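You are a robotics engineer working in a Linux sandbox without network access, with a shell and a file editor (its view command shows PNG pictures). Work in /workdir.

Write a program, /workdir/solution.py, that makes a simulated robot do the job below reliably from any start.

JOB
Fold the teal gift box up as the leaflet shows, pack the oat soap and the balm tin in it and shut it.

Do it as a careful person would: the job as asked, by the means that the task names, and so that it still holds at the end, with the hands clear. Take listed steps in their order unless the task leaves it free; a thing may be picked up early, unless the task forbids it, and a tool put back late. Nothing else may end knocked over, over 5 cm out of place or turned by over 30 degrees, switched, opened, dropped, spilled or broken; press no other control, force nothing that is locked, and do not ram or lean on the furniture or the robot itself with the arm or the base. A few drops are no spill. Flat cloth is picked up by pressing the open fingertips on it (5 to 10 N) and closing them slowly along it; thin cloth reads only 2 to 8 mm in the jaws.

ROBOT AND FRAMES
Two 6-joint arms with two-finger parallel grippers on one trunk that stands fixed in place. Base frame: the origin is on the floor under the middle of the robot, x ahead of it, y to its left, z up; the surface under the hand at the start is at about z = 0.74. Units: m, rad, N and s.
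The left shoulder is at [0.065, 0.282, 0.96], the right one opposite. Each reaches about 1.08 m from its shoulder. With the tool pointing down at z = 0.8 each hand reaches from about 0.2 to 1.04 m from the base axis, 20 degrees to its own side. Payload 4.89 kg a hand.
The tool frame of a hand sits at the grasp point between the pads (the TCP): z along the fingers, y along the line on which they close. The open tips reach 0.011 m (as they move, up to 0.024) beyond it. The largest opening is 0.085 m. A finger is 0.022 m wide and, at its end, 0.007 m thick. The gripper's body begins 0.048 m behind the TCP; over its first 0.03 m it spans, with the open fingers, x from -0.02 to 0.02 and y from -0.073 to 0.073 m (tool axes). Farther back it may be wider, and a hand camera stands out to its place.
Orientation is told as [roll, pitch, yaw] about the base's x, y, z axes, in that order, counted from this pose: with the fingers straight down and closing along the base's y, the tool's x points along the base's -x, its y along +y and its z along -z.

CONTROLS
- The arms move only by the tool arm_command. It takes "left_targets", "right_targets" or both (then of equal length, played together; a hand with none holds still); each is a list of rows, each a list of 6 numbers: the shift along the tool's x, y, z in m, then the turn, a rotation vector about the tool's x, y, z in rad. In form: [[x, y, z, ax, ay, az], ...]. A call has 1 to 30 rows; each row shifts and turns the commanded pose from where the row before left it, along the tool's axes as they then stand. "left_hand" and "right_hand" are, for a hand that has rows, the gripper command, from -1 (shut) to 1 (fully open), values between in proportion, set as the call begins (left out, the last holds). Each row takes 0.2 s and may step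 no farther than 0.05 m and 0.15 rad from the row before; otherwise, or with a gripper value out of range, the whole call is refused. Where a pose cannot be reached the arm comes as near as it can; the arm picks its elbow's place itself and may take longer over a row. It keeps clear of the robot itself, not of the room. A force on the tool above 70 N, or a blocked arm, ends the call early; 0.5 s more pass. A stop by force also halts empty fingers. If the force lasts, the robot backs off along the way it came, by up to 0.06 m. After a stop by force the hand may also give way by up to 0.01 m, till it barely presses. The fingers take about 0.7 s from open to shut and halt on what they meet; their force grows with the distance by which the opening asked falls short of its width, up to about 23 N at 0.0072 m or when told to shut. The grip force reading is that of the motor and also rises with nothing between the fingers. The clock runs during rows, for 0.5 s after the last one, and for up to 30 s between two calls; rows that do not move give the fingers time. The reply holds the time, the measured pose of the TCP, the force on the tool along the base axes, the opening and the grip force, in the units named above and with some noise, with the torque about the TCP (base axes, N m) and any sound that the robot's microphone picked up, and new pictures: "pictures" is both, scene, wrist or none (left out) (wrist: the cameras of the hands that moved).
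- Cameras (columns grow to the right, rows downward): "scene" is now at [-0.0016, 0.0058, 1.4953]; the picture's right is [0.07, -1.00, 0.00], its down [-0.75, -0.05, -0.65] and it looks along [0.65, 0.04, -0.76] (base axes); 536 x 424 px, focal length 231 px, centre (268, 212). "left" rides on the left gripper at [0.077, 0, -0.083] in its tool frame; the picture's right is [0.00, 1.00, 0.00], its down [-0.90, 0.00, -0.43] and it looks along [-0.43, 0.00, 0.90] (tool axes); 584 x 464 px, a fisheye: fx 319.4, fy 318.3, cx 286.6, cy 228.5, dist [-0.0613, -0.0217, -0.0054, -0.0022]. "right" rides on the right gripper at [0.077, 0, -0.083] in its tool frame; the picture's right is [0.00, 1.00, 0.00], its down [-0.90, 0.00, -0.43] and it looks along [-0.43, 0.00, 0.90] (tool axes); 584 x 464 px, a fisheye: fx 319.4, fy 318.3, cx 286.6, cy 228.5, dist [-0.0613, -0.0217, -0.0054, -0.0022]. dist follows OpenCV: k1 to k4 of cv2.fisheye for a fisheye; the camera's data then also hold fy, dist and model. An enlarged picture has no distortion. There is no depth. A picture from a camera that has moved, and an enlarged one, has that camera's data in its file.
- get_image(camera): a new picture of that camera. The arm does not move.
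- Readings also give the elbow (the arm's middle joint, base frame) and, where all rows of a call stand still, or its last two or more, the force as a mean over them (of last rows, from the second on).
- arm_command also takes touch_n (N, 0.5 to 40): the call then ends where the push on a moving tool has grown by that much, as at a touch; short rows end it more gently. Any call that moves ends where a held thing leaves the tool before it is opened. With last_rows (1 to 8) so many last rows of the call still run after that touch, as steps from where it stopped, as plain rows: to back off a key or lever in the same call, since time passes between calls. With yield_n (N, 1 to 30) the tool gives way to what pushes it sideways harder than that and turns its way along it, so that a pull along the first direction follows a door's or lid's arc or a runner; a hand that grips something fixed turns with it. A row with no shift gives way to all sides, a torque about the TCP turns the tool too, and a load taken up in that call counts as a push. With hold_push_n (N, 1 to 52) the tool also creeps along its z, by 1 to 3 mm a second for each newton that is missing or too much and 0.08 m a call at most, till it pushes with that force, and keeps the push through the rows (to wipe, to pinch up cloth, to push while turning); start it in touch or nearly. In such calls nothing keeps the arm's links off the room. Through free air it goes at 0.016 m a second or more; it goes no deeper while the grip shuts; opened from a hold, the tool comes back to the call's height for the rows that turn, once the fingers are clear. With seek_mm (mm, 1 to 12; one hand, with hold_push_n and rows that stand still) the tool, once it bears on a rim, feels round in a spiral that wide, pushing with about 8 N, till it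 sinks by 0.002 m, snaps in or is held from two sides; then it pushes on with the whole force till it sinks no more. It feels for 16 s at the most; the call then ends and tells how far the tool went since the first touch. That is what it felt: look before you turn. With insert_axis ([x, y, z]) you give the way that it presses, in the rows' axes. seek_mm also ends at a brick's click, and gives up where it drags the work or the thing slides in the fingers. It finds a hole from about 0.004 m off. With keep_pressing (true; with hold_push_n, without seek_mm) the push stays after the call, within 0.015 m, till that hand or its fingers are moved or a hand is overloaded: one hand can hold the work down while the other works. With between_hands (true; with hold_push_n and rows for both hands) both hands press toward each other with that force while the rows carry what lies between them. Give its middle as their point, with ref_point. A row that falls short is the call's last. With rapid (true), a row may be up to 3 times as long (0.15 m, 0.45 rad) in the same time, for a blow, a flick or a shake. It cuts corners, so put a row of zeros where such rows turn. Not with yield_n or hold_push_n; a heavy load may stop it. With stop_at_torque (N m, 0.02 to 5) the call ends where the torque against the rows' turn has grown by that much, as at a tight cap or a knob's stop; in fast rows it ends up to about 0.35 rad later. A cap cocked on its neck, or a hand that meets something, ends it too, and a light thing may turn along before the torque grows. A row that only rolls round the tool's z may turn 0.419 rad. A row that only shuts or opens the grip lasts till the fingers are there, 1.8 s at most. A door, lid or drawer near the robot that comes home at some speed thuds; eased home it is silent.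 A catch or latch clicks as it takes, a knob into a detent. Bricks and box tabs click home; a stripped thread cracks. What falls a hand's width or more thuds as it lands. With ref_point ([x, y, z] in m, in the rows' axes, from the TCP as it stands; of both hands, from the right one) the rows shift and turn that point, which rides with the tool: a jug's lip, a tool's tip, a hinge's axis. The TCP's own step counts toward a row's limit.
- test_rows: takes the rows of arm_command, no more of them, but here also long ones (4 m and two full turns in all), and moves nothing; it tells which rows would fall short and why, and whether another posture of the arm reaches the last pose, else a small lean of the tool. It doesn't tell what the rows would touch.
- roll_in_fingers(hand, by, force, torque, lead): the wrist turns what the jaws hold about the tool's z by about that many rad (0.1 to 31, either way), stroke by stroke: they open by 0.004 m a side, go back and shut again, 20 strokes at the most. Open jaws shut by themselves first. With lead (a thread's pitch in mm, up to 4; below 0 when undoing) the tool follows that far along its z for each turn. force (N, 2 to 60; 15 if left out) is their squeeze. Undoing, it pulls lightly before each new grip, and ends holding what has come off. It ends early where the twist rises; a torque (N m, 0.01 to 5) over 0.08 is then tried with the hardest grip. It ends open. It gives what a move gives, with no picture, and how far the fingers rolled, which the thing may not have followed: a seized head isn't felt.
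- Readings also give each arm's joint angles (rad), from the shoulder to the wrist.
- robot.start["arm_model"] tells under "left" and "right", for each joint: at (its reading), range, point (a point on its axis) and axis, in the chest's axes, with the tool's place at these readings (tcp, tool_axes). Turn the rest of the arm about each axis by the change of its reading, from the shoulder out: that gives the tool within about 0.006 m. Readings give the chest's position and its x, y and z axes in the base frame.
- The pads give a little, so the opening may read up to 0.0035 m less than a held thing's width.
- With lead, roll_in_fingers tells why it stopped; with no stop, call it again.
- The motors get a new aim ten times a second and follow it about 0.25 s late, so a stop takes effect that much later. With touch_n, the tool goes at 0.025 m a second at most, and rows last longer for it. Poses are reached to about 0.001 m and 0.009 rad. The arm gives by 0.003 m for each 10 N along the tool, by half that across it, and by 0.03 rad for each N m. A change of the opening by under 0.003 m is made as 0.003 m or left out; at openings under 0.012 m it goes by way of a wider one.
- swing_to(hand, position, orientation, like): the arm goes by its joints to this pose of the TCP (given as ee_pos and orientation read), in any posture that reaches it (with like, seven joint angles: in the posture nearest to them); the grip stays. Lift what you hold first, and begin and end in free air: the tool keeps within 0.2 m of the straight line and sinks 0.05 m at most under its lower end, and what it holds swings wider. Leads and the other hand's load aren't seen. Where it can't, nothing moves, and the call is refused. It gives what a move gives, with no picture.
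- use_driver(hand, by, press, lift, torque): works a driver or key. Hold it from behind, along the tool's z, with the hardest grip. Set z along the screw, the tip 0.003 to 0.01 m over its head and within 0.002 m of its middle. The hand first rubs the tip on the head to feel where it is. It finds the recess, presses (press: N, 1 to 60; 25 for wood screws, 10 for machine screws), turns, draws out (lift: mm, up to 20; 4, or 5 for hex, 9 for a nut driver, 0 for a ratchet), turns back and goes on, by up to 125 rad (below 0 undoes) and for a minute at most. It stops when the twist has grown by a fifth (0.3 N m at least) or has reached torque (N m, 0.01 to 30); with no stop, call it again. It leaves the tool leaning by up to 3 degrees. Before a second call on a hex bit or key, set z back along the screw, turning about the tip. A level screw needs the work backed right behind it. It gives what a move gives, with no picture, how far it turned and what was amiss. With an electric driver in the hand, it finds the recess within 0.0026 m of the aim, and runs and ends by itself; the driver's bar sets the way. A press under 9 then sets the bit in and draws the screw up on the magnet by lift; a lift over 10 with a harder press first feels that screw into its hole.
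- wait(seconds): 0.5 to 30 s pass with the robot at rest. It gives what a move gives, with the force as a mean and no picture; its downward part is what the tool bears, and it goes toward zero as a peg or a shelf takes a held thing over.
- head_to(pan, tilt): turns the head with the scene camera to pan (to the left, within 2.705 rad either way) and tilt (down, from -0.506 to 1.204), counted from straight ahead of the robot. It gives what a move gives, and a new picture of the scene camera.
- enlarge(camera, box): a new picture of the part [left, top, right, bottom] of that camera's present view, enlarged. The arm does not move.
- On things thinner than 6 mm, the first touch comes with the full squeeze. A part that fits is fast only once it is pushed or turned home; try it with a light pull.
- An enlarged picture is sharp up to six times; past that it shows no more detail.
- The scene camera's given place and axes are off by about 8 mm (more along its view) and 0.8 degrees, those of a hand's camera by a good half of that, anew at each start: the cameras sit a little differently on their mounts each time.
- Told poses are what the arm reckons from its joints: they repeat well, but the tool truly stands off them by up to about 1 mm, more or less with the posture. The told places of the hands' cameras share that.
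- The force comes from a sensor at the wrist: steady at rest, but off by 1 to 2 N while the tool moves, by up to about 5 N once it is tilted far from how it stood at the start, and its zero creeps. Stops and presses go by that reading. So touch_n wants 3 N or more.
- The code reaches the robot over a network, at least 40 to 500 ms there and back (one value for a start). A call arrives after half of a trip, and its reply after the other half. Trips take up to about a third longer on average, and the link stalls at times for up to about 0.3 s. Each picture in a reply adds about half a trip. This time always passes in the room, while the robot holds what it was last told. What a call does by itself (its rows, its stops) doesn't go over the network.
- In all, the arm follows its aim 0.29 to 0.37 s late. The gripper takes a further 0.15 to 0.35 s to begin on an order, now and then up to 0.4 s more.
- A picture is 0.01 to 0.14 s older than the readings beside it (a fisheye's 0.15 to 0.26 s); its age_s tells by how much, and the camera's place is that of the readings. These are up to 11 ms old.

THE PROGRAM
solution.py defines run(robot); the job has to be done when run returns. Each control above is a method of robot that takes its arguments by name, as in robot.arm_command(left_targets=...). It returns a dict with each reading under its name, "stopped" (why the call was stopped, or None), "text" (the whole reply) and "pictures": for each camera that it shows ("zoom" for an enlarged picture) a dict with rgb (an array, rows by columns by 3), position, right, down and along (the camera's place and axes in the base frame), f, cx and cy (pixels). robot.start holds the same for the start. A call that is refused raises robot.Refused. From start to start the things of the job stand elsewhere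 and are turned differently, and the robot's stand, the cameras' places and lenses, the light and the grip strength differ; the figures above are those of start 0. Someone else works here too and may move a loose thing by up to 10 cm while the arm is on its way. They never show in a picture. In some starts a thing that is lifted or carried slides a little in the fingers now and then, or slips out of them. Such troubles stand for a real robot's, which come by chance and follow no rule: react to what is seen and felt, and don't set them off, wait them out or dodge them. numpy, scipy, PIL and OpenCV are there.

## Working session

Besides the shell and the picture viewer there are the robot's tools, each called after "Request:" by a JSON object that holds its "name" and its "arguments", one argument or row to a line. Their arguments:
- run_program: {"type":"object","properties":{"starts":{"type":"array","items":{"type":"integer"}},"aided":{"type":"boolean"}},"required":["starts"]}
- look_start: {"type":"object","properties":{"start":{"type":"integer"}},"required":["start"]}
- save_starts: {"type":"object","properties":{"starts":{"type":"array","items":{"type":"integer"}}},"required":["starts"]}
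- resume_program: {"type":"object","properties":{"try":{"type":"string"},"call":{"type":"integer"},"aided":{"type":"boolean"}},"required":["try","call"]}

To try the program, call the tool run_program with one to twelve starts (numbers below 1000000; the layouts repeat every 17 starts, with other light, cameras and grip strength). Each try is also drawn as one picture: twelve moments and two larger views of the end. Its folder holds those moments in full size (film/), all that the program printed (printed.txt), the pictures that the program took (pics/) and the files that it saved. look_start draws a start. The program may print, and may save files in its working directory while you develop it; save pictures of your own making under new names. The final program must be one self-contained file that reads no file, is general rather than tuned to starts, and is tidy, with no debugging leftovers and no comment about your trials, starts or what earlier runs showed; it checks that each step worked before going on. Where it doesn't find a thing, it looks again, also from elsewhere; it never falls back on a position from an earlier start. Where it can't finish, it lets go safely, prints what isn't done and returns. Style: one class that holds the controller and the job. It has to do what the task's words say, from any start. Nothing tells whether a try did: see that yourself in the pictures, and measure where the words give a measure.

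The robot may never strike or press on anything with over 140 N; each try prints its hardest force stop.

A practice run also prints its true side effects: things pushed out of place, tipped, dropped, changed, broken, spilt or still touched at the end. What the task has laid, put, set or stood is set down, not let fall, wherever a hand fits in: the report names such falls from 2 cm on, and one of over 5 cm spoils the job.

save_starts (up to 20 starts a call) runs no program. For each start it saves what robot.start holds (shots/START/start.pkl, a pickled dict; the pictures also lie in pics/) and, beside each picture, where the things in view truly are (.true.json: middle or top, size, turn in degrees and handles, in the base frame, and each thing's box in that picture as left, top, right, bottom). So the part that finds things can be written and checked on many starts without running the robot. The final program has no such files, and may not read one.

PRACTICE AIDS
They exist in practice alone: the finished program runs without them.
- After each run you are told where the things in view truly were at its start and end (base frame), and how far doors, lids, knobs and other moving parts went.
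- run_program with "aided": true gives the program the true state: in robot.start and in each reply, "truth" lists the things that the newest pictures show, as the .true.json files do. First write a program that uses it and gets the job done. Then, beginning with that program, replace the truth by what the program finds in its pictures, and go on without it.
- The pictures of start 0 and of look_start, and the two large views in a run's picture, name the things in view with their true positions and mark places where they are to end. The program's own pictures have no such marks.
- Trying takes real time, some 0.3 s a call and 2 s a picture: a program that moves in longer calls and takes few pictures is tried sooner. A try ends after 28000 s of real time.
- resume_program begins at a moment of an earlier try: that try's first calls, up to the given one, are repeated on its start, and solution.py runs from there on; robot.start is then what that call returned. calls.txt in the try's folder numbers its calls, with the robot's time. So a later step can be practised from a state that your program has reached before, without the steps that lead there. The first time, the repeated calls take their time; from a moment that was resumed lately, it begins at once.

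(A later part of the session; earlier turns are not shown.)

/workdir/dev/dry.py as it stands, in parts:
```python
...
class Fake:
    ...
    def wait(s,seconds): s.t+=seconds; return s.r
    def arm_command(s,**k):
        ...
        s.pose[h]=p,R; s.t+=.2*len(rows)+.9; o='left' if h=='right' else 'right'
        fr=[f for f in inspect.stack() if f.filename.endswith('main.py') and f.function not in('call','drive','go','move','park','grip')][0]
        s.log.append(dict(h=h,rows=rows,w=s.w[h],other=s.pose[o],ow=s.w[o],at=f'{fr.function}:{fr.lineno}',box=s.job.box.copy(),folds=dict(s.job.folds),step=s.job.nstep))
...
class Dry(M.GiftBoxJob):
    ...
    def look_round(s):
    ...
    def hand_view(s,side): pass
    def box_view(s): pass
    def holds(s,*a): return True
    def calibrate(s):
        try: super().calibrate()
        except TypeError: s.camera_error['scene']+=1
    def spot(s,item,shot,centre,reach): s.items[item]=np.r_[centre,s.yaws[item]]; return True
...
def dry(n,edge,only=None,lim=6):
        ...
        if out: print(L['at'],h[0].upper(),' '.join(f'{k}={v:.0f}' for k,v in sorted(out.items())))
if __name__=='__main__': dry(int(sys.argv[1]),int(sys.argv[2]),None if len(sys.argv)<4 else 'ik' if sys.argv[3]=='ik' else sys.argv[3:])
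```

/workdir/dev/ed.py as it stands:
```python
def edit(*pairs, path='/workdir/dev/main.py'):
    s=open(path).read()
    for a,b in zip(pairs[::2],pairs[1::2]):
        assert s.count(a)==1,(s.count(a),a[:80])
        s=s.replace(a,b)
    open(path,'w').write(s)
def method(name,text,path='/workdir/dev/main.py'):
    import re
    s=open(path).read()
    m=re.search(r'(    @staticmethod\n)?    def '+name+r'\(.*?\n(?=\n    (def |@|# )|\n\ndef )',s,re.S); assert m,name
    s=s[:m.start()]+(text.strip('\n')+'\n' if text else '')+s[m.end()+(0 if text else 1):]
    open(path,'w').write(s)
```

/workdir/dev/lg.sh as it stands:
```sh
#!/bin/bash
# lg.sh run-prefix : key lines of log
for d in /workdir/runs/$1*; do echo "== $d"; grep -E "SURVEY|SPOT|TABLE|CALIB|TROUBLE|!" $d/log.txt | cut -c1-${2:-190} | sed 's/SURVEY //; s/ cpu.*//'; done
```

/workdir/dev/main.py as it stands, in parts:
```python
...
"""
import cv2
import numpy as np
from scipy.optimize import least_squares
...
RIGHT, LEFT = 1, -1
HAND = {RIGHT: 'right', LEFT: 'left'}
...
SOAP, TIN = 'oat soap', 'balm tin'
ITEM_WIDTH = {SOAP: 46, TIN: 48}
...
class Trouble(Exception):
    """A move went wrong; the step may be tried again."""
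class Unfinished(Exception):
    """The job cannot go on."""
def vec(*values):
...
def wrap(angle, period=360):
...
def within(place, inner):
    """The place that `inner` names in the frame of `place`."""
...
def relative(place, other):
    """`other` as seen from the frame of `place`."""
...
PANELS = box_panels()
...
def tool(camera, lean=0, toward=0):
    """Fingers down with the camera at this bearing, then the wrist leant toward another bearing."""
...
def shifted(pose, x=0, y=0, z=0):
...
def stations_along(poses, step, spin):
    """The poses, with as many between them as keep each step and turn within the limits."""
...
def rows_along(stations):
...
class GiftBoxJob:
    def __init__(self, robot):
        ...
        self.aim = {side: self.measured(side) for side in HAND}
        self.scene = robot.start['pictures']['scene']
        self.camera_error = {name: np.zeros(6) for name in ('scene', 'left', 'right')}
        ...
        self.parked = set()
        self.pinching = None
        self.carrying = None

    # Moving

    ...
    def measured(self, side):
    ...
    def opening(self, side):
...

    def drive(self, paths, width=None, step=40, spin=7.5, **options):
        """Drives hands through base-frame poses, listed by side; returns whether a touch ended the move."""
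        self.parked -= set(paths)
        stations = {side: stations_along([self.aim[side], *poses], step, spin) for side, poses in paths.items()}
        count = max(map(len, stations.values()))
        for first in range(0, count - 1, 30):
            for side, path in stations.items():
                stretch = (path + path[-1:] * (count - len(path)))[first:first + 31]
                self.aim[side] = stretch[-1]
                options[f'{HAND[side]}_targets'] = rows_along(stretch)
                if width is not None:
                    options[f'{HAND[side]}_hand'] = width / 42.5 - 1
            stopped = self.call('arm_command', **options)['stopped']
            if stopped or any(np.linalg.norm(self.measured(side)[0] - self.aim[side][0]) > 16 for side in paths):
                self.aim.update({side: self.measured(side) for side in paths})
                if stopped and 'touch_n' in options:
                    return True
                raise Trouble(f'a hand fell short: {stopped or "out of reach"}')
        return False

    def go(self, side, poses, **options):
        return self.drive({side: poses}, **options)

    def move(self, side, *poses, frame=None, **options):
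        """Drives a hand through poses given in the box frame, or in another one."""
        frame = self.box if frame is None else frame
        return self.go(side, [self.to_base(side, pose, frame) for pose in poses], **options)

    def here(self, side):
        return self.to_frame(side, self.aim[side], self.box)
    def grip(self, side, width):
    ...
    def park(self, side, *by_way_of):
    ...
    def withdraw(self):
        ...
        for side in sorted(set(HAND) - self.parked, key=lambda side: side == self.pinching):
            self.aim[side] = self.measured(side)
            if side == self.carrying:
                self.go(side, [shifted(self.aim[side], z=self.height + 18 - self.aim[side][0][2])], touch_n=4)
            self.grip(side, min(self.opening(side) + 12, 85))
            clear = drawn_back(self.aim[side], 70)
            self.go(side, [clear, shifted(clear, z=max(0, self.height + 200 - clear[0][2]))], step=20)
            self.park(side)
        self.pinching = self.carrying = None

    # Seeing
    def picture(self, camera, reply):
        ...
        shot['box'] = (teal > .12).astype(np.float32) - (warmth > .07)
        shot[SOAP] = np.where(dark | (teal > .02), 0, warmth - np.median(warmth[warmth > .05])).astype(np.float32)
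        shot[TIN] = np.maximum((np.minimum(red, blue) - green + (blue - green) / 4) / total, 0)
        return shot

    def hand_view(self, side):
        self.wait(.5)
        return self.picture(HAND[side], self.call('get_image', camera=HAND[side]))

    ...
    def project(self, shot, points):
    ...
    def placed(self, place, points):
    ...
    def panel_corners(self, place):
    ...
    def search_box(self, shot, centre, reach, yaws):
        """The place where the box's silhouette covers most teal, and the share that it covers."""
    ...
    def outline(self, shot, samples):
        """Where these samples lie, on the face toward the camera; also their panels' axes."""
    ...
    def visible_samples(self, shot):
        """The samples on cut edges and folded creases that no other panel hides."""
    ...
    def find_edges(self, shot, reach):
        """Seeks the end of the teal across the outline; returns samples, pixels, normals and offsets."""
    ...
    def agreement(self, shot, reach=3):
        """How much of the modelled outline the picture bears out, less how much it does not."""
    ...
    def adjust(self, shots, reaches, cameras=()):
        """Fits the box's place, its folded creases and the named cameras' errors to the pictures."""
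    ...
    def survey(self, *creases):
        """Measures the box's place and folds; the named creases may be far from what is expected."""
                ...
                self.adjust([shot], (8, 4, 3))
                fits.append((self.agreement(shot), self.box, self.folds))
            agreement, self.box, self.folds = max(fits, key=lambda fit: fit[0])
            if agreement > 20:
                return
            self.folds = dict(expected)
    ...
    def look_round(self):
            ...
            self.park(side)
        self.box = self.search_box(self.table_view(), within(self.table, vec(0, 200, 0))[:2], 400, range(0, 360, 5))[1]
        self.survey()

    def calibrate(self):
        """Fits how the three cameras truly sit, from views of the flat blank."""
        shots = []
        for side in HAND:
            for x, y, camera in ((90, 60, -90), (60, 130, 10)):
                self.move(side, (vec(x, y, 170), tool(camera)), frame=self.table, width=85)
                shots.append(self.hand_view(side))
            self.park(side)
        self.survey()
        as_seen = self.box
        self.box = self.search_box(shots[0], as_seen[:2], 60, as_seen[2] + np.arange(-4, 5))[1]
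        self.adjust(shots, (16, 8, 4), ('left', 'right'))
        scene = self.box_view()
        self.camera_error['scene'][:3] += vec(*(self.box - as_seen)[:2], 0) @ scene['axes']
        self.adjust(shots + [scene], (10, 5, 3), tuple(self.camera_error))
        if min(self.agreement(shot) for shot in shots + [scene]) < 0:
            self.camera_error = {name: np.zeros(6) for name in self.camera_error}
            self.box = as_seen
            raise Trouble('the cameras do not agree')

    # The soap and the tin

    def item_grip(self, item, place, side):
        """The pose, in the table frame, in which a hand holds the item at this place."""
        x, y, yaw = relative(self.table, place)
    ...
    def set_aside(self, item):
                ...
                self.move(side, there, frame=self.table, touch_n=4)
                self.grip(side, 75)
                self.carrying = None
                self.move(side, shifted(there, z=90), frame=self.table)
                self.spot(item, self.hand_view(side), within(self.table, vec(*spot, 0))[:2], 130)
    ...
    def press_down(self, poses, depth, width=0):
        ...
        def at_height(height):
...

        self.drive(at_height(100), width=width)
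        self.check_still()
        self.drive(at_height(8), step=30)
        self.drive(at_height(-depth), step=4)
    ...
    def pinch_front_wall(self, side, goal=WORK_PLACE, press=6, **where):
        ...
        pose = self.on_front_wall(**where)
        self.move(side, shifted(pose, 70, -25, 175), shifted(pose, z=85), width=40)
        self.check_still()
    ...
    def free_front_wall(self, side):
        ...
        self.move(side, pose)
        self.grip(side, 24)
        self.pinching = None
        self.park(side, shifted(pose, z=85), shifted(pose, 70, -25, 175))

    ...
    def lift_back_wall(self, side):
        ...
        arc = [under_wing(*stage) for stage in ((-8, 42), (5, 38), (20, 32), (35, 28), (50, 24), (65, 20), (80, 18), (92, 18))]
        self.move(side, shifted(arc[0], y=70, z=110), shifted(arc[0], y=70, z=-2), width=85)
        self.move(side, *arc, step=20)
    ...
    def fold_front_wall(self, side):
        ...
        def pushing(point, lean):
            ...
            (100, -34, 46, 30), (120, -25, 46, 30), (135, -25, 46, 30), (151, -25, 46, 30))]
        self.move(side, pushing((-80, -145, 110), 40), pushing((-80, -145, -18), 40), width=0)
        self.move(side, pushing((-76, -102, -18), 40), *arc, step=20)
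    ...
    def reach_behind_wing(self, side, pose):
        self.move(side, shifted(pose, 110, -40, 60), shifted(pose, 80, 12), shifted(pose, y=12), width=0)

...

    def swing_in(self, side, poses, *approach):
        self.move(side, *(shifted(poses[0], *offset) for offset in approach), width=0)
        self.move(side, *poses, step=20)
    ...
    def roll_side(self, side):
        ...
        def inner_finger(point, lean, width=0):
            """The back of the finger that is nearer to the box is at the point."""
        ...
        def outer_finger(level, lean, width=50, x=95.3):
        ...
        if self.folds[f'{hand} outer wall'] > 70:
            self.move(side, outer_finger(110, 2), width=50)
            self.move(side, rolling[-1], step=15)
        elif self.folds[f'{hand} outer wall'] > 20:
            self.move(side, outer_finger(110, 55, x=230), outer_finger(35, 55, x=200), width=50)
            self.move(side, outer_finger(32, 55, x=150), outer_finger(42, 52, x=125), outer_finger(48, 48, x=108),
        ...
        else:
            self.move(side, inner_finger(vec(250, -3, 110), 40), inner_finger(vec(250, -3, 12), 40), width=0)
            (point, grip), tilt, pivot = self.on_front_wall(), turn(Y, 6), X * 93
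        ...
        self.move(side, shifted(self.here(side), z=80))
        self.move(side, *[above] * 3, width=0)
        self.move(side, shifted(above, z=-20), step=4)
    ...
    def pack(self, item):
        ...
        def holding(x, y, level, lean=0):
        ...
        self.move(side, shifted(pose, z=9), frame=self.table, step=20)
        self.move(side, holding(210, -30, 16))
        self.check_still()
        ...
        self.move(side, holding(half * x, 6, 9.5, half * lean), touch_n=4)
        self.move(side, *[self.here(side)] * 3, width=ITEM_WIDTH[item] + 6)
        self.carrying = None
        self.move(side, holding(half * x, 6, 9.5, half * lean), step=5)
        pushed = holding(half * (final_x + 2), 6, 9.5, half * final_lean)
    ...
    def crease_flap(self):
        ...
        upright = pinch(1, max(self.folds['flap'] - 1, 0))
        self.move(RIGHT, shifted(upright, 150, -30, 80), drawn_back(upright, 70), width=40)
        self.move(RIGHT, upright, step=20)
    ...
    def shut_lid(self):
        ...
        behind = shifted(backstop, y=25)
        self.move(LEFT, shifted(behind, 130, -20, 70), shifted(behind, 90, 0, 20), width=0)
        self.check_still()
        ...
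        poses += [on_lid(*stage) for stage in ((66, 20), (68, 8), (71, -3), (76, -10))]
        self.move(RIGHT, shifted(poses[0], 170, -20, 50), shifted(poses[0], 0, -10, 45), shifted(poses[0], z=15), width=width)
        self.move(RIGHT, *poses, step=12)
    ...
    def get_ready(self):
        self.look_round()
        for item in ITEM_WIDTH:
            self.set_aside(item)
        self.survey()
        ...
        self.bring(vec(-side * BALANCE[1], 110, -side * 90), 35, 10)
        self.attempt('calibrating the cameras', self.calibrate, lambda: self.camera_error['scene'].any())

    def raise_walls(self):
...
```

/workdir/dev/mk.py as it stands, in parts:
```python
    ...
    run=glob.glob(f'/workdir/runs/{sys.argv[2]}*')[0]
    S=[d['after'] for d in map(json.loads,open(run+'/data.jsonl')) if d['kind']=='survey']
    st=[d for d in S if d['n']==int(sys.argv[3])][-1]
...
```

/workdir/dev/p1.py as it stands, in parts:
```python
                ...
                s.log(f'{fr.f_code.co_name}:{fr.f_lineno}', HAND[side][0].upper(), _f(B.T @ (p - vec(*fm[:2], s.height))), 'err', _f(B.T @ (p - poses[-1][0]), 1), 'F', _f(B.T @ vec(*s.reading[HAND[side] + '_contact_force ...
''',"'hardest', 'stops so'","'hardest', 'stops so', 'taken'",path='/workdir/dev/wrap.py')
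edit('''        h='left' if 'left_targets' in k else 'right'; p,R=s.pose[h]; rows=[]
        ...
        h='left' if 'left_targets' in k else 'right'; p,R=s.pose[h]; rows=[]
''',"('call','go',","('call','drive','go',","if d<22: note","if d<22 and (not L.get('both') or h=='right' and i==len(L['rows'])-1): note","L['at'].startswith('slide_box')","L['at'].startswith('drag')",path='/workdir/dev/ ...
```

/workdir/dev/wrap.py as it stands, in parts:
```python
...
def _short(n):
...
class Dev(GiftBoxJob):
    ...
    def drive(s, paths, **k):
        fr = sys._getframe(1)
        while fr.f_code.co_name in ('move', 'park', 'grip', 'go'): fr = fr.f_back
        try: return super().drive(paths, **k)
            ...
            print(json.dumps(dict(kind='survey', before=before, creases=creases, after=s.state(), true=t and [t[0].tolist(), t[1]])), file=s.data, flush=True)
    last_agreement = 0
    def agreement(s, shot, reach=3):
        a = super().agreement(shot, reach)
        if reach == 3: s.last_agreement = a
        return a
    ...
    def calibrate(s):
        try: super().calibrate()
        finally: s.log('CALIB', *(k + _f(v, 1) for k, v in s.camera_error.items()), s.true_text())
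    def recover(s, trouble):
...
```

```bash
cd /workdir/dev; python3 - <<'EOF'
from ed import *
method('drive','''
    def drive(self, paths, width=None, step=40, spin=7.5, **options):
        """Drives hands through base-frame poses, listed by side; returns whether a touch ended the move."""
        self.parked -= set(paths)
        ahead = {side: stations_along([self.aim[side], *poses], step, spin)[1:] for side, poses in paths.items()}
        while count := min(max(map(len, ahead.values())), 30):
            for side, stations in ahead.items():
                stretch = ([self.aim[side]] + stations + paths[side][-1:] * count)[:count + 1]
                self.aim[side] = stretch[-1]
                options[f'{HAND[side]}_targets'] = rows_along(stretch)
                if width is not None:
                    options[f'{HAND[side]}_hand'] = width / 42.5 - 1
            stopped = self.call('arm_command', **options)['stopped']
            if stopped or any(np.linalg.norm(self.measured(side)[0] - self.aim[side][0]) > 16 for side in paths):
                self.aim.update({side: self.measured(side) for side in paths})
                # Card that slides off a finger is reported like a lost load; with nothing held, the move goes on.
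                slid_off = re.search(r'row (\\d+).*left the tool', stopped or '')
                if slid_off and not set(paths) & {self.carrying, self.pinching}:
                    rest = {side: stations[int(slid_off[1]) - 1:] or paths[side][-1:] for side, stations in ahead.items()}
                    return self.drive(rest, width, step, spin, **options)
                if stopped and not slid_off and 'touch_n' in options:
                    return True
                raise Trouble(f'a hand fell short: {stopped or "out of reach"}')
            ahead = {side: stations[count:] for side, stations in ahead.items()}
        return False
''')
edit("import cv2\n","import re\n\nimport cv2\n",
'''    def here(self, side):''','''    def settle(self, *sides):
        """Lets hands come to rest in free air and reckons their further moves from where they then are."""
        self.wait(.5)
        self.aim.update({side: self.measured(side) for side in sides})

    def approach(self, side, *poses, **options):
        self.move(side, *poses, **options)
        self.settle(side)

    def here(self, side):''',
'''            self.aim[side] = self.measured(side)
            if side == self.carrying:
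                self.go(side, [shifted(self.aim[side], z=self.height + 18 - self.aim[side][0][2])], touch_n=4)
            self.grip(side, min(self.opening(side) + 12, 85))
''','''            if side == self.carrying and self.opening(side) > 30:
                self.go(side, [shifted(self.aim[side], z=self.height + 18 - self.aim[side][0][2])], touch_n=4)
            if side in (self.carrying, self.pinching):
                self.carrying = self.pinching = None
            self.go(side, [self.measured(side)] * 4, width=min(self.opening(side) + 12, 85))
''',
'''            self.park(side)
        self.pinching = self.carrying = None
''','''            self.park(side)
''',
'''        self.wait(.5)
        return self.picture(HAND[side]''','''        self.settle(side)
        return self.picture(HAND[side]''',
'''        self.drive(at_height(100), width=width)
''','''        self.drive(at_height(100), width=width)
        self.settle(*poses)
''',
"self.move(side, shifted(pose, 70, -25, 175), shifted(pose, z=85), width=40)","self.approach(side, shifted(pose, 70, -25, 175), shifted(pose, z=85), width=40)",
"self.move(side, shifted(arc[0], y=70, z=110)","self.approach(side, shifted(arc[0], y=70, z=110)",
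"self.move(side, pushing((-80, -145, 110), 40)","self.approach(side, pushing((-80, -145, 110), 40)",
"self.move(side, shifted(pose, 110, -40, 60)","self.approach(side, shifted(pose, 110, -40, 60)",
"self.move(side, *(shifted(poses[0], *offset)","self.approach(side, *(shifted(poses[0], *offset)",
"def swing_in(self, side, poses, *approach)","def swing_in(self, side, poses, *way_in)","for offset in approach)","for offset in way_in)",
"self.move(side, outer_finger(110, 2), width=50)","self.approach(side, outer_finger(110, 2), width=50)",
"self.move(side, outer_finger(110, 55, x=230)","self.approach(side, outer_finger(110, 55, x=230)",
"self.move(side, inner_finger(vec(250, -3, 110), 40)","self.approach(side, inner_finger(vec(250, -3, 110), 40)",
"self.move(side, *[above] * 3, width=0)","self.approach(side, *[above] * 3, width=0)",
"self.move(side, holding(210, -30, 16))","self.approach(side, holding(210, -30, 16))",
"self.move(RIGHT, shifted(upright, 150, -30, 80)","self.approach(RIGHT, shifted(upright, 150, -30, 80)",
"self.move(LEFT, shifted(behind, 130, -20, 70)","self.approach(LEFT, shifted(behind, 130, -20, 70)",
"self.move(RIGHT, shifted(poses[0], 170, -20, 50)","self.approach(RIGHT, shifted(poses[0], 170, -20, 50)",
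'''        self.grip(side, 24)
        self.pinching = None
''','''        self.pinching = None
        self.grip(side, 24)
''',
'''                self.grip(side, 75)
                self.carrying = None
''','''                self.carrying = None
                self.grip(side, 75)
''',
'''        self.move(side, *[self.here(side)] * 3, width=ITEM_WIDTH[item] + 6)
        self.carrying = None
''','''        self.carrying = None
        self.grip(side, ITEM_WIDTH[item] + 6)
''')
edit("('move', 'park', 'grip', 'go')","('move', 'park', 'grip', 'go', 'approach', 'drive')",path='/workdir/dev/wrap.py')
edit("('call','drive','go',","('call','drive','go','approach',",path='/workdir/dev/dry.py')
EOF
python3 dry.py 9 560 ik; ls ../runs/045_start4/pics | head -20; cat vis.py | head -30; head -c 600 ../runs/045_start4/pics/*zoom.json | head -40 | tr -d '\n ' | cut -c1-500
```

```text
The box is folded, packed and shut.
calls 236 time 640
swing_in:902 R other=16
swing_in:902 L other=18
000_left.json
000_left.png
000_right.json
000_right.png
000_scene.json
000_scene.png
001_scene.json
001_scene.png
002_zoom.json
002_zoom.png
023_zoom.json
023_zoom.png
024_zoom.json
024_zoom.png
028_right.json
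028_right.png
039_right.json
039_right.png
042_zoom.json
042_zoom.png
import numpy as np, cv2, json
from PIL import Image
def load(path):
    c=json.load(open(path.replace('.png','.json'))); c['rgb']=np.array(Image.open(path).convert('RGB'))
    for k in ('position','right','down','along'): c[k]=np.array(c[k])
    return c
def project(c,P):
    d=np.asarray(P,float)/1000-c['position']
    x,y,z=d@c['right'],d@c['down'],d@c['along']
    if c.get('model')=='fisheye':
        r=np.hypot(x,y)+1e-12; t=np.arctan2(r,z); k=c['dist']
        td=t*(1+k[0]*t**2+k[1]*t**4+k[2]*t**6+k[3]*t**8)
        return c['cx']+c['f']*td*x/r, c['cy']+c['fy']*td*y/r
    return c['cx']+c['f']*x/z, c['cy']+c['f']*y/z
def ortho(c,O,yaw,x0,x1,y0,y1,res,z=3):
    X,Y=np.meshgrid(np.arange(x0,x1,res),np.arange(y1,y0,-res))
    a=np.radians(yaw)
    P=np.stack([O[0]+X*np.cos(a)-Y*np.sin(a),O[1]+X*np.sin(a)+Y*np.cos(a),0*X+740+z],-1)
    u,v=project(c,P)
    return cv2.remap(c['rgb'],u.astype('f4'),v.astype('f4'),cv2.INTER_CUBIC)
def sheet(paths,out,cols=3,scale=1):
    ims=[Image.open(p).convert('RGB') for p in paths]
    ims=[i.resize((int(i.width*scale),int(i.height*scale)),Image.LANCZOS) for i in ims]
    w=max(i.width for i in ims);h=max(i.height for i in ims)
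    from PIL import ImageDraw
    W=Image.new('RGB',(w*min(cols,len(ims)),h*((len(ims)+cols-1)//cols)))
    for k,im in enumerate(ims):
        ImageDraw.Draw(im).text((3,3),paths[k].split('/')[-1],fill=(255,0,0))
        W.paste(im,((k%cols)*w,(k//cols)*h))
    W.save(out)
==>../runs/045_start4/pics/002_zoom.json<=={"position":[-0.0021,-0.0002,1.4943],"right":[-0.0016,-1.0,0.0],"down":[-0.7649,0.0013,-0.6442],"along":[0.6442,-0.0011,-0.7649],"f":448.5,"cx":269.1,"cy":227.4,"age_s":0.025}==>../runs/045_start4/pics/023_zoom.json<=={"position":[-0.0021,-0.0002,1.4943],"right":[-0.0017,-1.0,0.0],"down":[-0.7649,0.0013,-0.6442],"along":[0.6442,-0.0011,-0.7649],"f":507.0,"cx":269.2,"cy":290.5,"age_s":0.039}==>../runs/045_start4/pics/024_zoom.json<=={"position":[-0.0021,
```

```bash
cd /workdir/runs/045_start4; sed -n 1,12p calls.txt | cut -c1-110; wc -l calls.txt; grep -E "enlarge|get_image" calls.txt | head -5 | cut -c1-100; ls pics | grep -c png; tail -2 calls.txt | cut -c1-100; nproc; df -h /workdir | tail -1
```

```text
1 1.2 s head_to
2 1.6 s enlarge
3 5.3 s arm_command
4 7.6 s arm_command
5 18.0 s arm_command
6 19.9 s arm_command
7 21.6 s arm_command
8 23.5 s arm_command
9 26.2 s arm_command
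10 28.5 s arm_command
11 32.1 s arm_command
12 34.1 s arm_command
315 calls.txt
2 1.6 s enlarge
17 41.5 s enlarge
18 42.0 s enlarge
21 45.7 s get_image
30 61.0 s get_image
67
314 758.1 s wait
315 758.4 s enlarge
2
/dev/vda        252G  1.9G   80G   3% /
```

```bash
cd /workdir/dev; cat > rp.py <<'EOF'
"""offline replay of surveys / spots"""
import glob, json, sys, numpy as np, cv2, importlib
import main as M
from main import *
from vis import load
exec(open('wrap.py').read())
def pics(run):
    calls=[int(l.split()[0]) for l in open(run+'/calls.txt') if l.split()[-1] in('head_to','enlarge','get_image')]
    files=[f for f in sorted(glob.glob(run+'/pics/*.png'),key=lambda f:(len(f),f)) if '/000_' not in f and f.split('/')[-1][0].isdigit()]
    return dict(zip(calls[-len(files):],files))
def records(prefixes,kind):
    for p in prefixes:
        for run in sorted(glob.glob(f'/workdir/runs/{p}*')):
            try: P=pics(run); L=[json.loads(l) for l in open(run+'/data.jsonl')]
            except FileNotFoundError: continue
            for d in L:
                if d['kind']==kind: yield run.split('/')[-1],P,d
class Off(GiftBoxJob):
    def __init__(s,st=None):
        s.camera_error={k:np.zeros(6) for k in('scene','left','right')}; s.items={}; s.height=740.; s.folds=dict.fromkeys(PANELS,0.)
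        if st: Dev.restore(s,st)
    def shot(s,f):
        c=load(f); cam=f.split('_')[-1][:-4].replace('zoom','scene'); return s.picture(cam,{'pictures':{cam:c}})
    def box_view(s): return s.cur
    def table_view(s): raise Unfinished('wide')
    def wait(s,t): pass
def overlay(j,shot,scale=2,crop=True):
    im=cv2.resize(shot['rgb'],None,fx=scale,fy=scale,interpolation=cv2.INTER_CUBIC)[...,::-1].copy()
    sm,px,nr,off=j.find_edges(shot,3); p=j.project(shot,j.outline(shot,sm)[0])
    for a,o in zip(p,off): cv2.circle(im,tuple(np.int32((a+.5)*scale)),1,(0,0,255) if np.isnan(o) else (0,255,255) if abs(o)>1.2 else (255,255,255),-1)
    lo=np.maximum(np.int32(p.min(0)*scale)-25,0); hi=np.int32(p.max(0)*scale)+25
    return im[lo[1]:hi[1],lo[0]:hi[0]] if crop else im
def tile(ims,cols,out='/workdir/s.png'):
    h=max(i.shape[0] for i in ims); w=max(i.shape[1] for i in ims); W=np.zeros((h*((len(ims)+cols-1)//cols),w*cols,3),np.uint8)
    for k,i in enumerate(ims): W[k//cols*h:k//cols*h+i.shape[0],k%cols*w:k%cols*w+i.shape[1]]=i
    cv2.imwrite(out,W)
def replay(run,P,d):
    j=Off(d['before']); j.cur=j.shot(P[min(k for k in P if k>d['before']['n'])]); ok=True
    try: j.survey(*d['creases'])
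    except Unfinished: ok=False
    return j,ok
def line(run,d,j,ok,lim=4):
    t=d['true']; tf=t[1]
    txt=' '.join(f'{"*" if n in d["creases"] else ""}{_short(n)}={a:.0f}/{tf[n]:.0f}' for n,a in j.folds.items() if n in tf and (abs(a-tf[n])>lim*(1 if n in d['creases'] else 3)))
    return f"{run} {d['after']['n']} {'' if ok else 'FAIL'} {_f(relative(vec(*t[0]),j.box),1)} {txt} a{j.agreement(j.cur):.0f}/{len(j.visible_samples(j.cur))}"
if __name__=='__main__':
    ims=[]; want=[a for a in sys.argv[1:] if ':' in a]
    for run,P,d in records([a.split(':')[0] for a in sys.argv[1:2]] if not want else sorted({a.split(':')[0] for a in want}),'survey'):
        if want and not any(run.startswith(a.split(':')[0]) and int(a.split(':')[1])==d['after']['n'] for a in want): continue
        j,ok=replay(run,P,d); print(line(run,d,j,ok))
        if want: ims.append(overlay(j,j.cur,1.5))
    if ims: tile(ims,min(len(ims),2 if len(ims)<5 else 3))
EOF
python3 rp.py 045_start4:44 045_start4:97 045_start4:240 045_start13:106 045_start13:208 045_start13:228
```

```text
045_start13 106 FAIL (35.8,-13.1,-9.4)  a-156/581
045_start13 208  (9.7,13.5,-1.0) *LWT=22/82 *LIW=24/98 a43/666
045_start13 228  (-2.0,2.1,0.8) *ROW=95/46 *RWT=0/36 *RIW=0/50 a50/737
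045_start4 44  (13.6,-0.5,-0.5)  a87/515
045_start4 97 FAIL (2.5,-0.0,0.2)  a-144/582
045_start4 240  (-0.2,2.2,-0.2) LWT=96/81 a145/795
```

View /workdir/s.png

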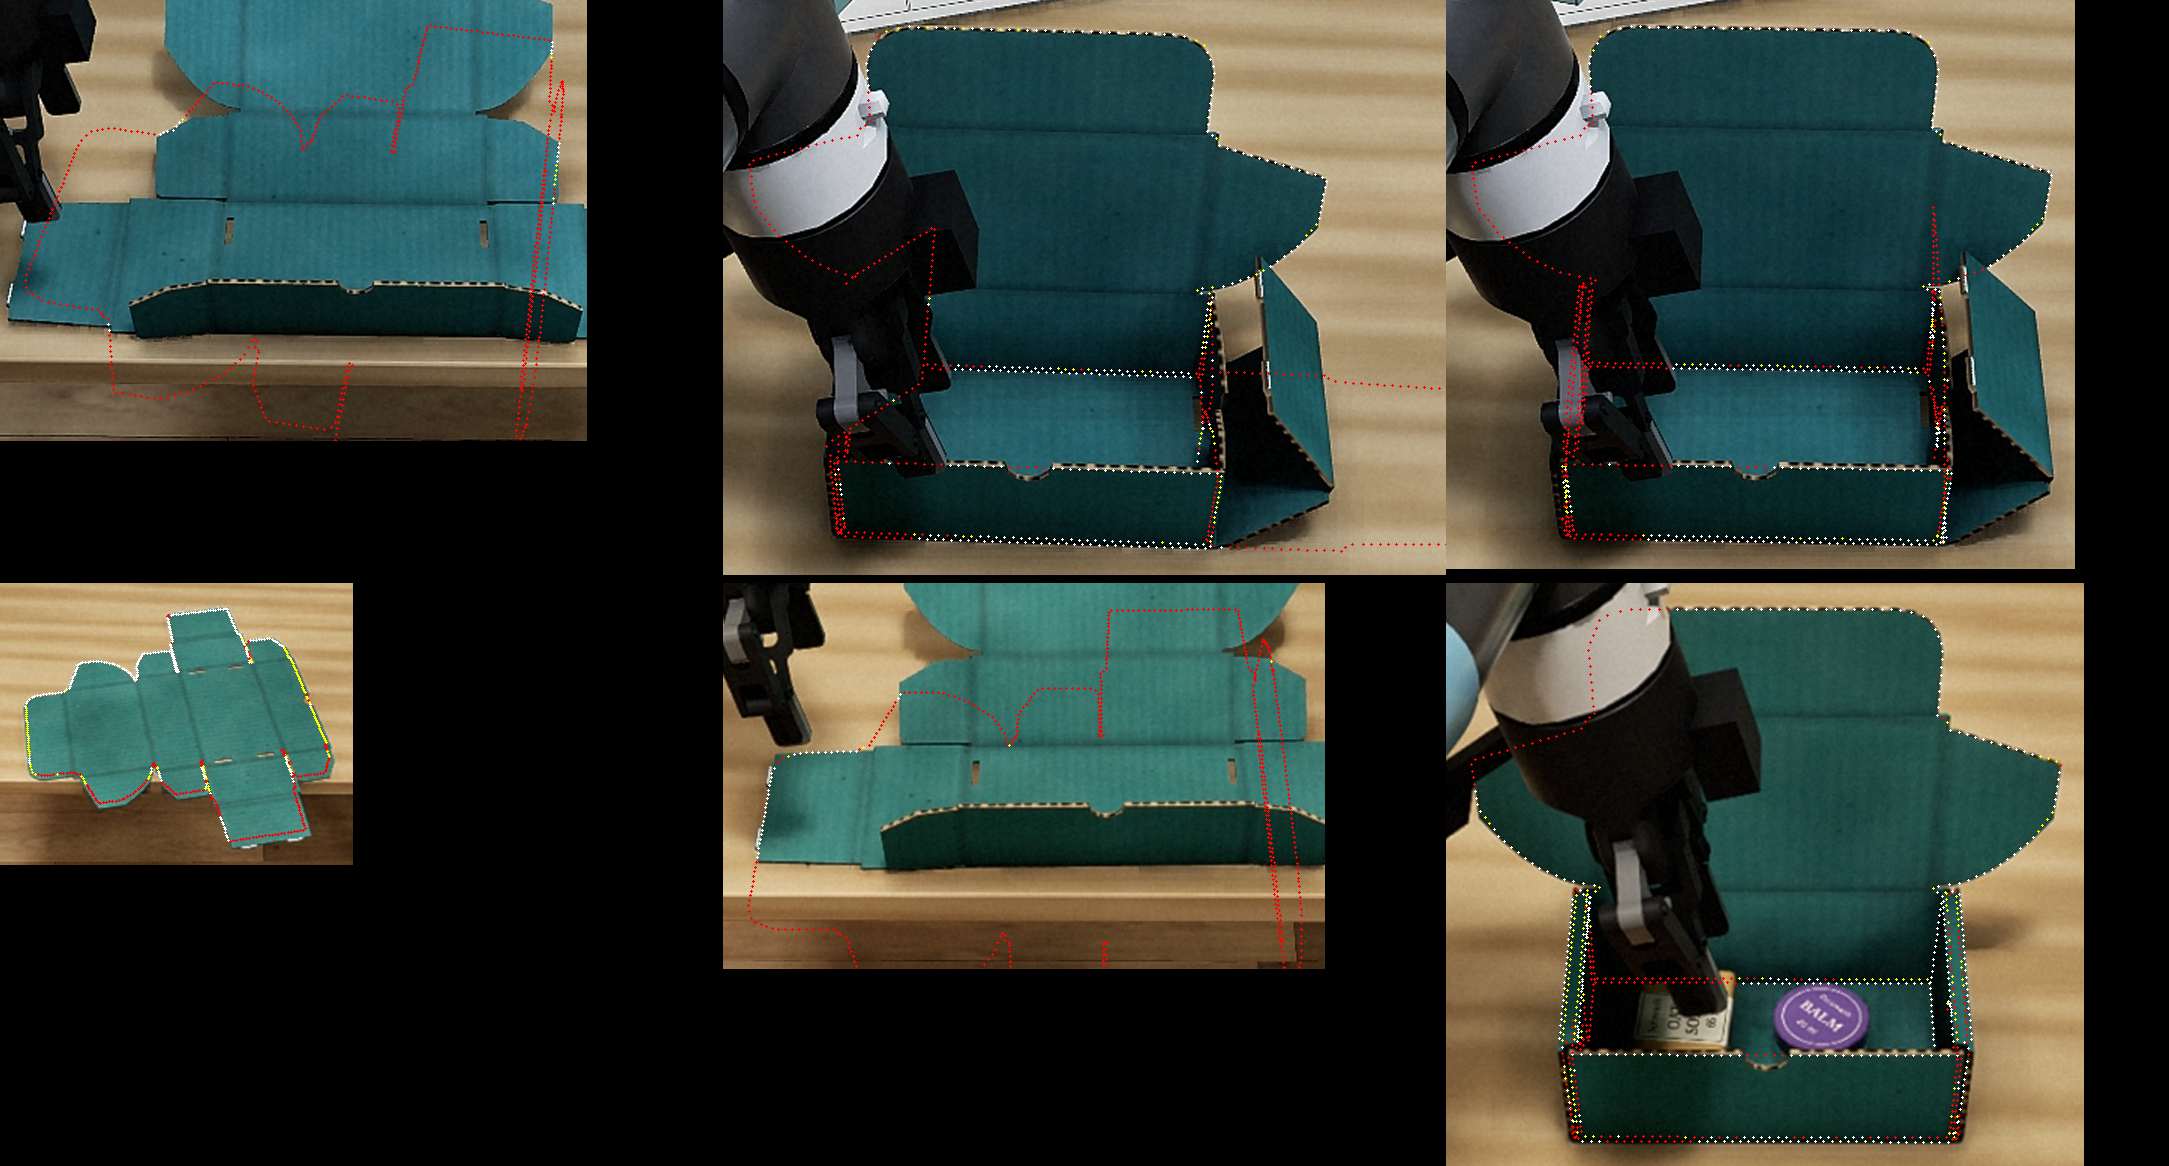

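```bash
cd /workdir/runs/045_start4; grep -E "enlarge|get_image|head_to" calls.txt | cut -d' ' -f1 | tr '\n' ' '; echo; ls pics | grep png | cut -c1-5 | tr '\n' ' '
```

```text
1 2 17 18 21 30 32 34 40 41 42 43 44 46 52 53 54 55 56 59 62 66 69 71 72 73 74 75 76 77 79 85 87 97 99 109 111 121 123 135 137 153 155 171 173 199 201 223 226 232 240 241 244 250 258 259 261 273 275 287 289 302 304 315 
000_l 000_r 000_s 001_s 002_z 023_z 024_z 028_r 039_r 042_z 044_z 052_z 053_z 055_z 056_z 057_z 059_z 067_z 068_z 069_z 070_z 071_z 075_r 078_r 084_l 088_l 090_z 091_z 092_z 093_z 094_z 095_z 096_z 099_z 106_z 109_z 122_z 124_z 136_z 139_z 150_z 153_z 167_z 170_z 189_z 191_z 210_z 212_z 241_z 243_z 267_z 270_l 276_z 285_z 286_z 289_r 295_z 304_z 305_z 307_z 320_z 322_z 335_z 337_z 351_z 353_z 365_z 
```

```bash
cd /workdir/dev; sed -i "s|files=\[f for f in sorted(glob.glob(run+'/pics/\*.png'),key=lambda f:(len(f),f))|files=[f for f in sorted(glob.glob(run+'/pics/*.png'))|" rp.py; python3 rp.py 045_start4:44 045_start4:97 045_start4:240 045_start13:106 045_start13:208 045_start13:228; python3 -c "
import cv2; i=cv2.imread('/workdir/s.png'); cv2.imwrite('/workdir/s.png',cv2.resize(i,None,fx=.75,fy=.75,interpolation=cv2.INTER_AREA))"
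```

```text
045_start13 106  (0.6,0.9,-0.2) *FW=100/85 a206/604
045_start13 208  (0.1,2.3,0.3) *LOW=97/90 a260/803
045_start13 228  (0.5,2.4,0.2) *ROW=94/46 *RWT=0/36 *RIW=0/50 a222/779
045_start4 44 FAIL (13.5,-1.3,-0.2)  a-19/515
045_start4 97  (-0.7,-0.1,-0.3) *FW=100/84 a153/603
045_start4 240  (0.3,2.3,0.0)  a208/786
```

View /workdir/s.png

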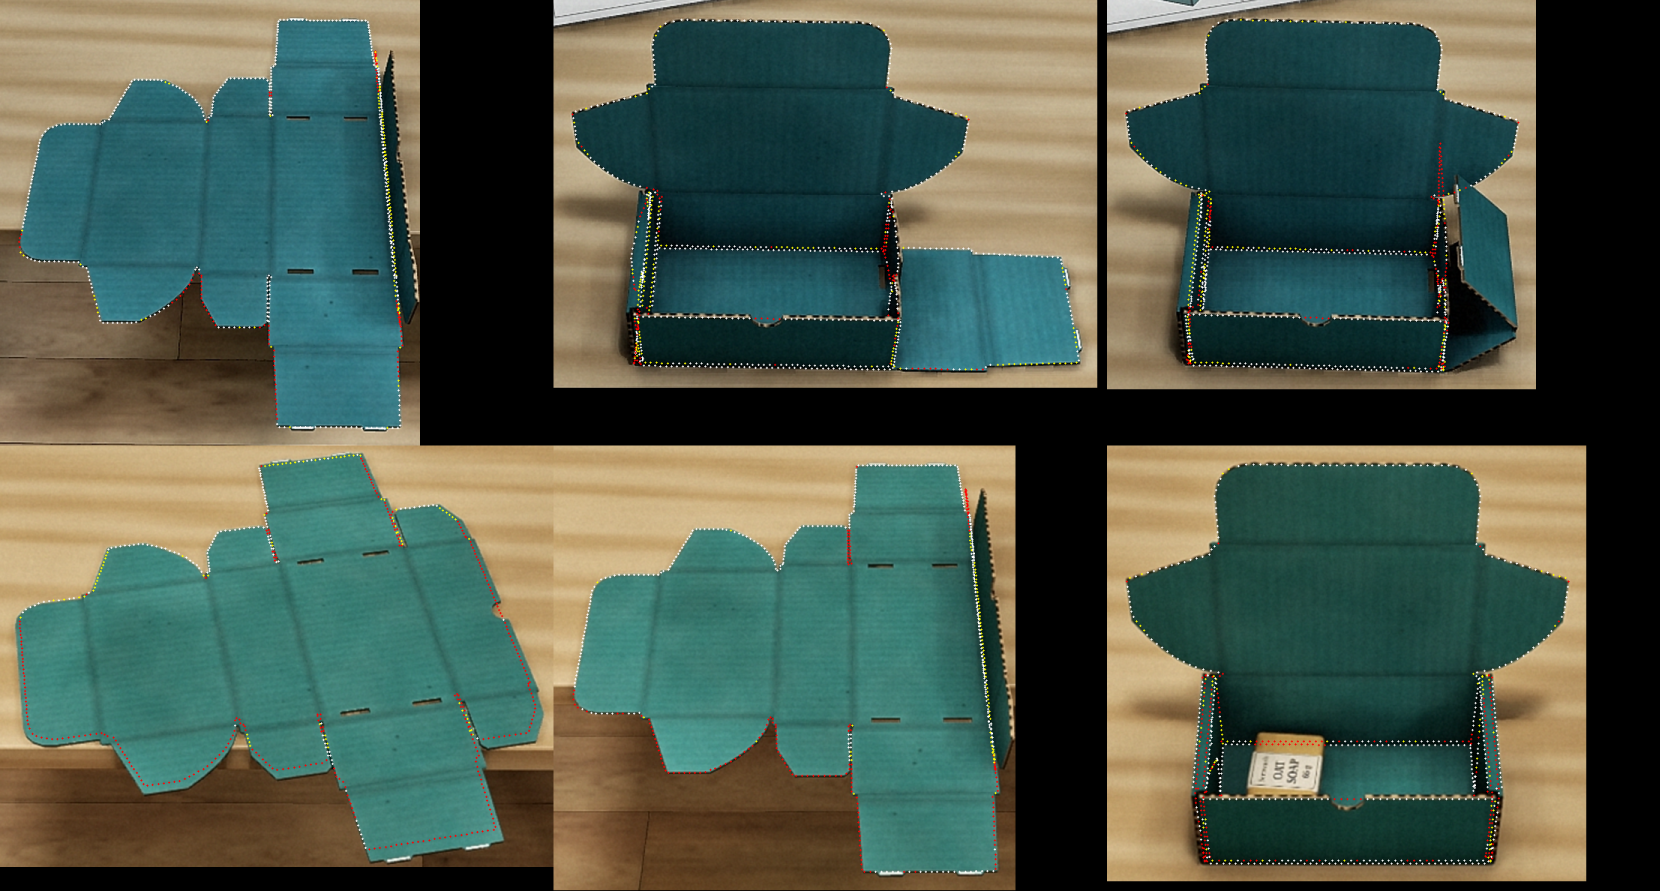

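```bash
cd /workdir/dev; python3 - <<'EOF'
from ed import *
method('scan','''
    def cover(self, shot):
        """The teal area, less the bare table, within the model's silhouette."""
        mask = np.zeros(shot['box'].shape, np.uint8)
        for corners in self.panel_corners(self.box):
            cv2.fillConvexPoly(mask, cv2.convexHull(np.int32(self.project(shot, corners) * 16)), 1, shift=4)
        distance = (self.placed(self.box, 0 * Z) - shot['eye']) @ shot['axes'][:, 2]
        return cv2.sumElems(shot['box'] * mask)[0] * (distance / shot['f']) ** 2

    def fitness(self, shot, reach=3):
        return self.agreement(shot, reach) + self.cover(shot) / 20

    def scan(self, shot, crease):
        """Sets a crease to the angle that the picture bears out best."""
        def fitness_at(angle):
            self.folds[crease] = angle
            return self.fitness(shot, 6)

        best = max(np.arange(0, 112, 2.0), key=fitness_at)
        self.folds[crease] = best if best > 8 else 0.0
''')
edit('''                fits.append((self.agreement(shot), self.box, self.folds))
            agreement, self.box, self.folds = max(fits, key=lambda fit: fit[0])
            if agreement > 20:
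''','''                fits.append((self.fitness(shot), self.box, self.folds))
            _, self.box, self.folds = max(fits, key=lambda fit: fit[0])
            if self.agreement(shot) > 20:
''',
'''        shot[SOAP] = np.where(dark | (teal > .02), 0, warmth - np.median(warmth[warmth > .05])).astype(np.float32)
        shot[TIN] = np.maximum((np.minimum(red, blue) - green + (blue - green) / 4) / total, 0)
''','''        shot[TIN] = np.maximum((np.minimum(red, blue) - green + (blue - green) / 4) / total, 0)
        other = dark | (teal > .02) | (cv2.dilate(shot[TIN], np.ones((5, 5))) > .05)
        shot[SOAP] = np.where(other, 0, warmth - np.median(warmth[warmth > .05])).astype(np.float32)
''',
'''        self.box = self.search_box(self.table_view(), within(self.table, vec(0, 200, 0))[:2], 400, range(0, 360, 5))[1]
        self.survey()
''','',
'''        self.look_round()
''','''        self.look_round()
        self.calibrate()
''',
"        self.attempt('calibrating the cameras', self.calibrate, lambda: self.camera_error['scene'].any())\n","        self.calibrate()\n")
method('calibrate','''
    def calibrate(self):
        """Finds the flat blank and fits, from views of it, how the three cameras truly sit."""
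        known = dict(self.camera_error)
        for _ in range(3):
            shots = []
            for side in HAND:
                for x, y, camera in ((90, 60, -90), (60, 130, 10)):
                    self.move(side, (vec(x, y, 170), tool(camera)), frame=self.table, width=85)
                    shots.append(self.hand_view(side))
                self.park(side)
            self.box = self.search_box(self.table_view(), within(self.table, vec(0, 200, 0))[:2], 400, range(0, 360, 5))[1]
            scene = self.box_view()
            as_seen = self.search_box(scene, self.box[:2], 40, self.box[2] + np.arange(-6, 7))[1]
            self.box = self.search_box(shots[0], as_seen[:2], 60, as_seen[2] + np.arange(-4, 5))[1]
            self.adjust(shots, (24, 16, 8, 4), ('left', 'right'))
            shift = vec(*(self.box - as_seen)[:2], 0) @ scene['axes']
            self.camera_error['scene'] = self.camera_error['scene'] + np.r_[shift, 0, 0, 0]
            self.adjust(shots + [scene], (16, 10, 5, 3), tuple(self.camera_error))
            if self.agreement(scene) > 50 and min(map(self.agreement, shots)) > -60:
                return
            self.camera_error = dict(known)
        raise Unfinished('the cameras do not agree on where the blank is')
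''')
edit("s.log('CALIB', *(k","s.log('CALIB', _f(s.agreements[-5:]), *(k","    last_agreement = 0\n","    last_agreement = 0; agreements = []\n","if reach == 3: s.last_agreement = a","if reach == 3: s.last_agreement = a; s.agreements.append(a)",path='/workdir/dev/wrap.py')
edit("except TypeError: s.camera_error['scene']+=1","except (TypeError,AttributeError,KeyError): s.camera_error['scene']+=1","    def box_view(s): pass\n","    def box_view(s): pass\n    def table_view(s): raise TypeError\n",path='/workdir/dev/dry.py')
EOF
python3 dry.py 9 560 ik; python3 rp.py 045 | awk '$2>80'
```

```text
The box is folded, packed and shut.
calls 242 time 657
swing_in:915 R other=16
swing_in:915 L other=18
045_start13 84  (-9.3,-4.6,-0.3)  a111/515
045_start13 86  (0.3,-0.2,0.3)  a211/515
045_start13 94  (0.3,-0.1,0.3)  a199/515
045_start13 106  (0.7,0.7,-0.1)  a212/581
045_start13 118  (1.4,0.7,0.1)  a217/692
045_start13 130  (-0.2,0.1,0.1)  a248/684
045_start13 144  (-0.1,1.1,0.1)  a259/681
045_start13 162  (-0.2,0.9,0.1)  a298/724
045_start13 180  (0.3,0.1,0.2) *LFE=78/86 a308/781
045_start13 208  (-0.1,2.4,0.3) *LWT=91/82 a245/813
045_start13 228  (-0.6,2.2,-0.1) *ROW=75/46 *RWT=0/36 *RIW=0/50 a204/809
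045_start13 243  (0.4,2.1,0.1) *RWT=36/30 *RIW=47/53 a254/848
045_start13 260  (-0.1,2.2,0.2)  a266/854
045_start13 279  (-0.2,2.2,0.5) *RWT=54/42 *RIW=51/63 LBE=102/90 a236/795
045_start4 85  (-1.0,-0.1,-0.1)  a107/515
045_start4 97  (-0.4,-0.6,-0.2)  a139/582
045_start4 109  (-0.1,-0.4,0.1)  a166/671
045_start4 121  (0.3,-1.4,-0.0)  a247/693
045_start4 135  (0.7,-0.2,-0.2)  a240/693
045_start4 153  (0.3,-0.9,-0.2)  a299/733
045_start4 171  (0.1,-0.1,-0.1)  a308/769
045_start4 199  (1.2,-1.2,0.3) *LWT=92/81 a224/795
045_start4 223  (0.4,1.3,0.0)  a221/752
045_start4 240  (0.3,2.3,0.0)  a208/786
045_start4 258  (0.2,2.2,-0.0)  a206/789
045_start4 273  (0.2,2.3,0.3) *RLW=101/89 a186/825
045_start4 287  (0.8,1.9,-0.0)  a201/887
045_start4 302  (-0.8,1.6,-0.0)  a161/947
045_start4 315  (-0.5,1.4,-0.2)  a182/847
```

```bash
cd /workdir/dev; python3 mk.py "j.TRUST=True
j.run()"
```

```text
(no output)
```

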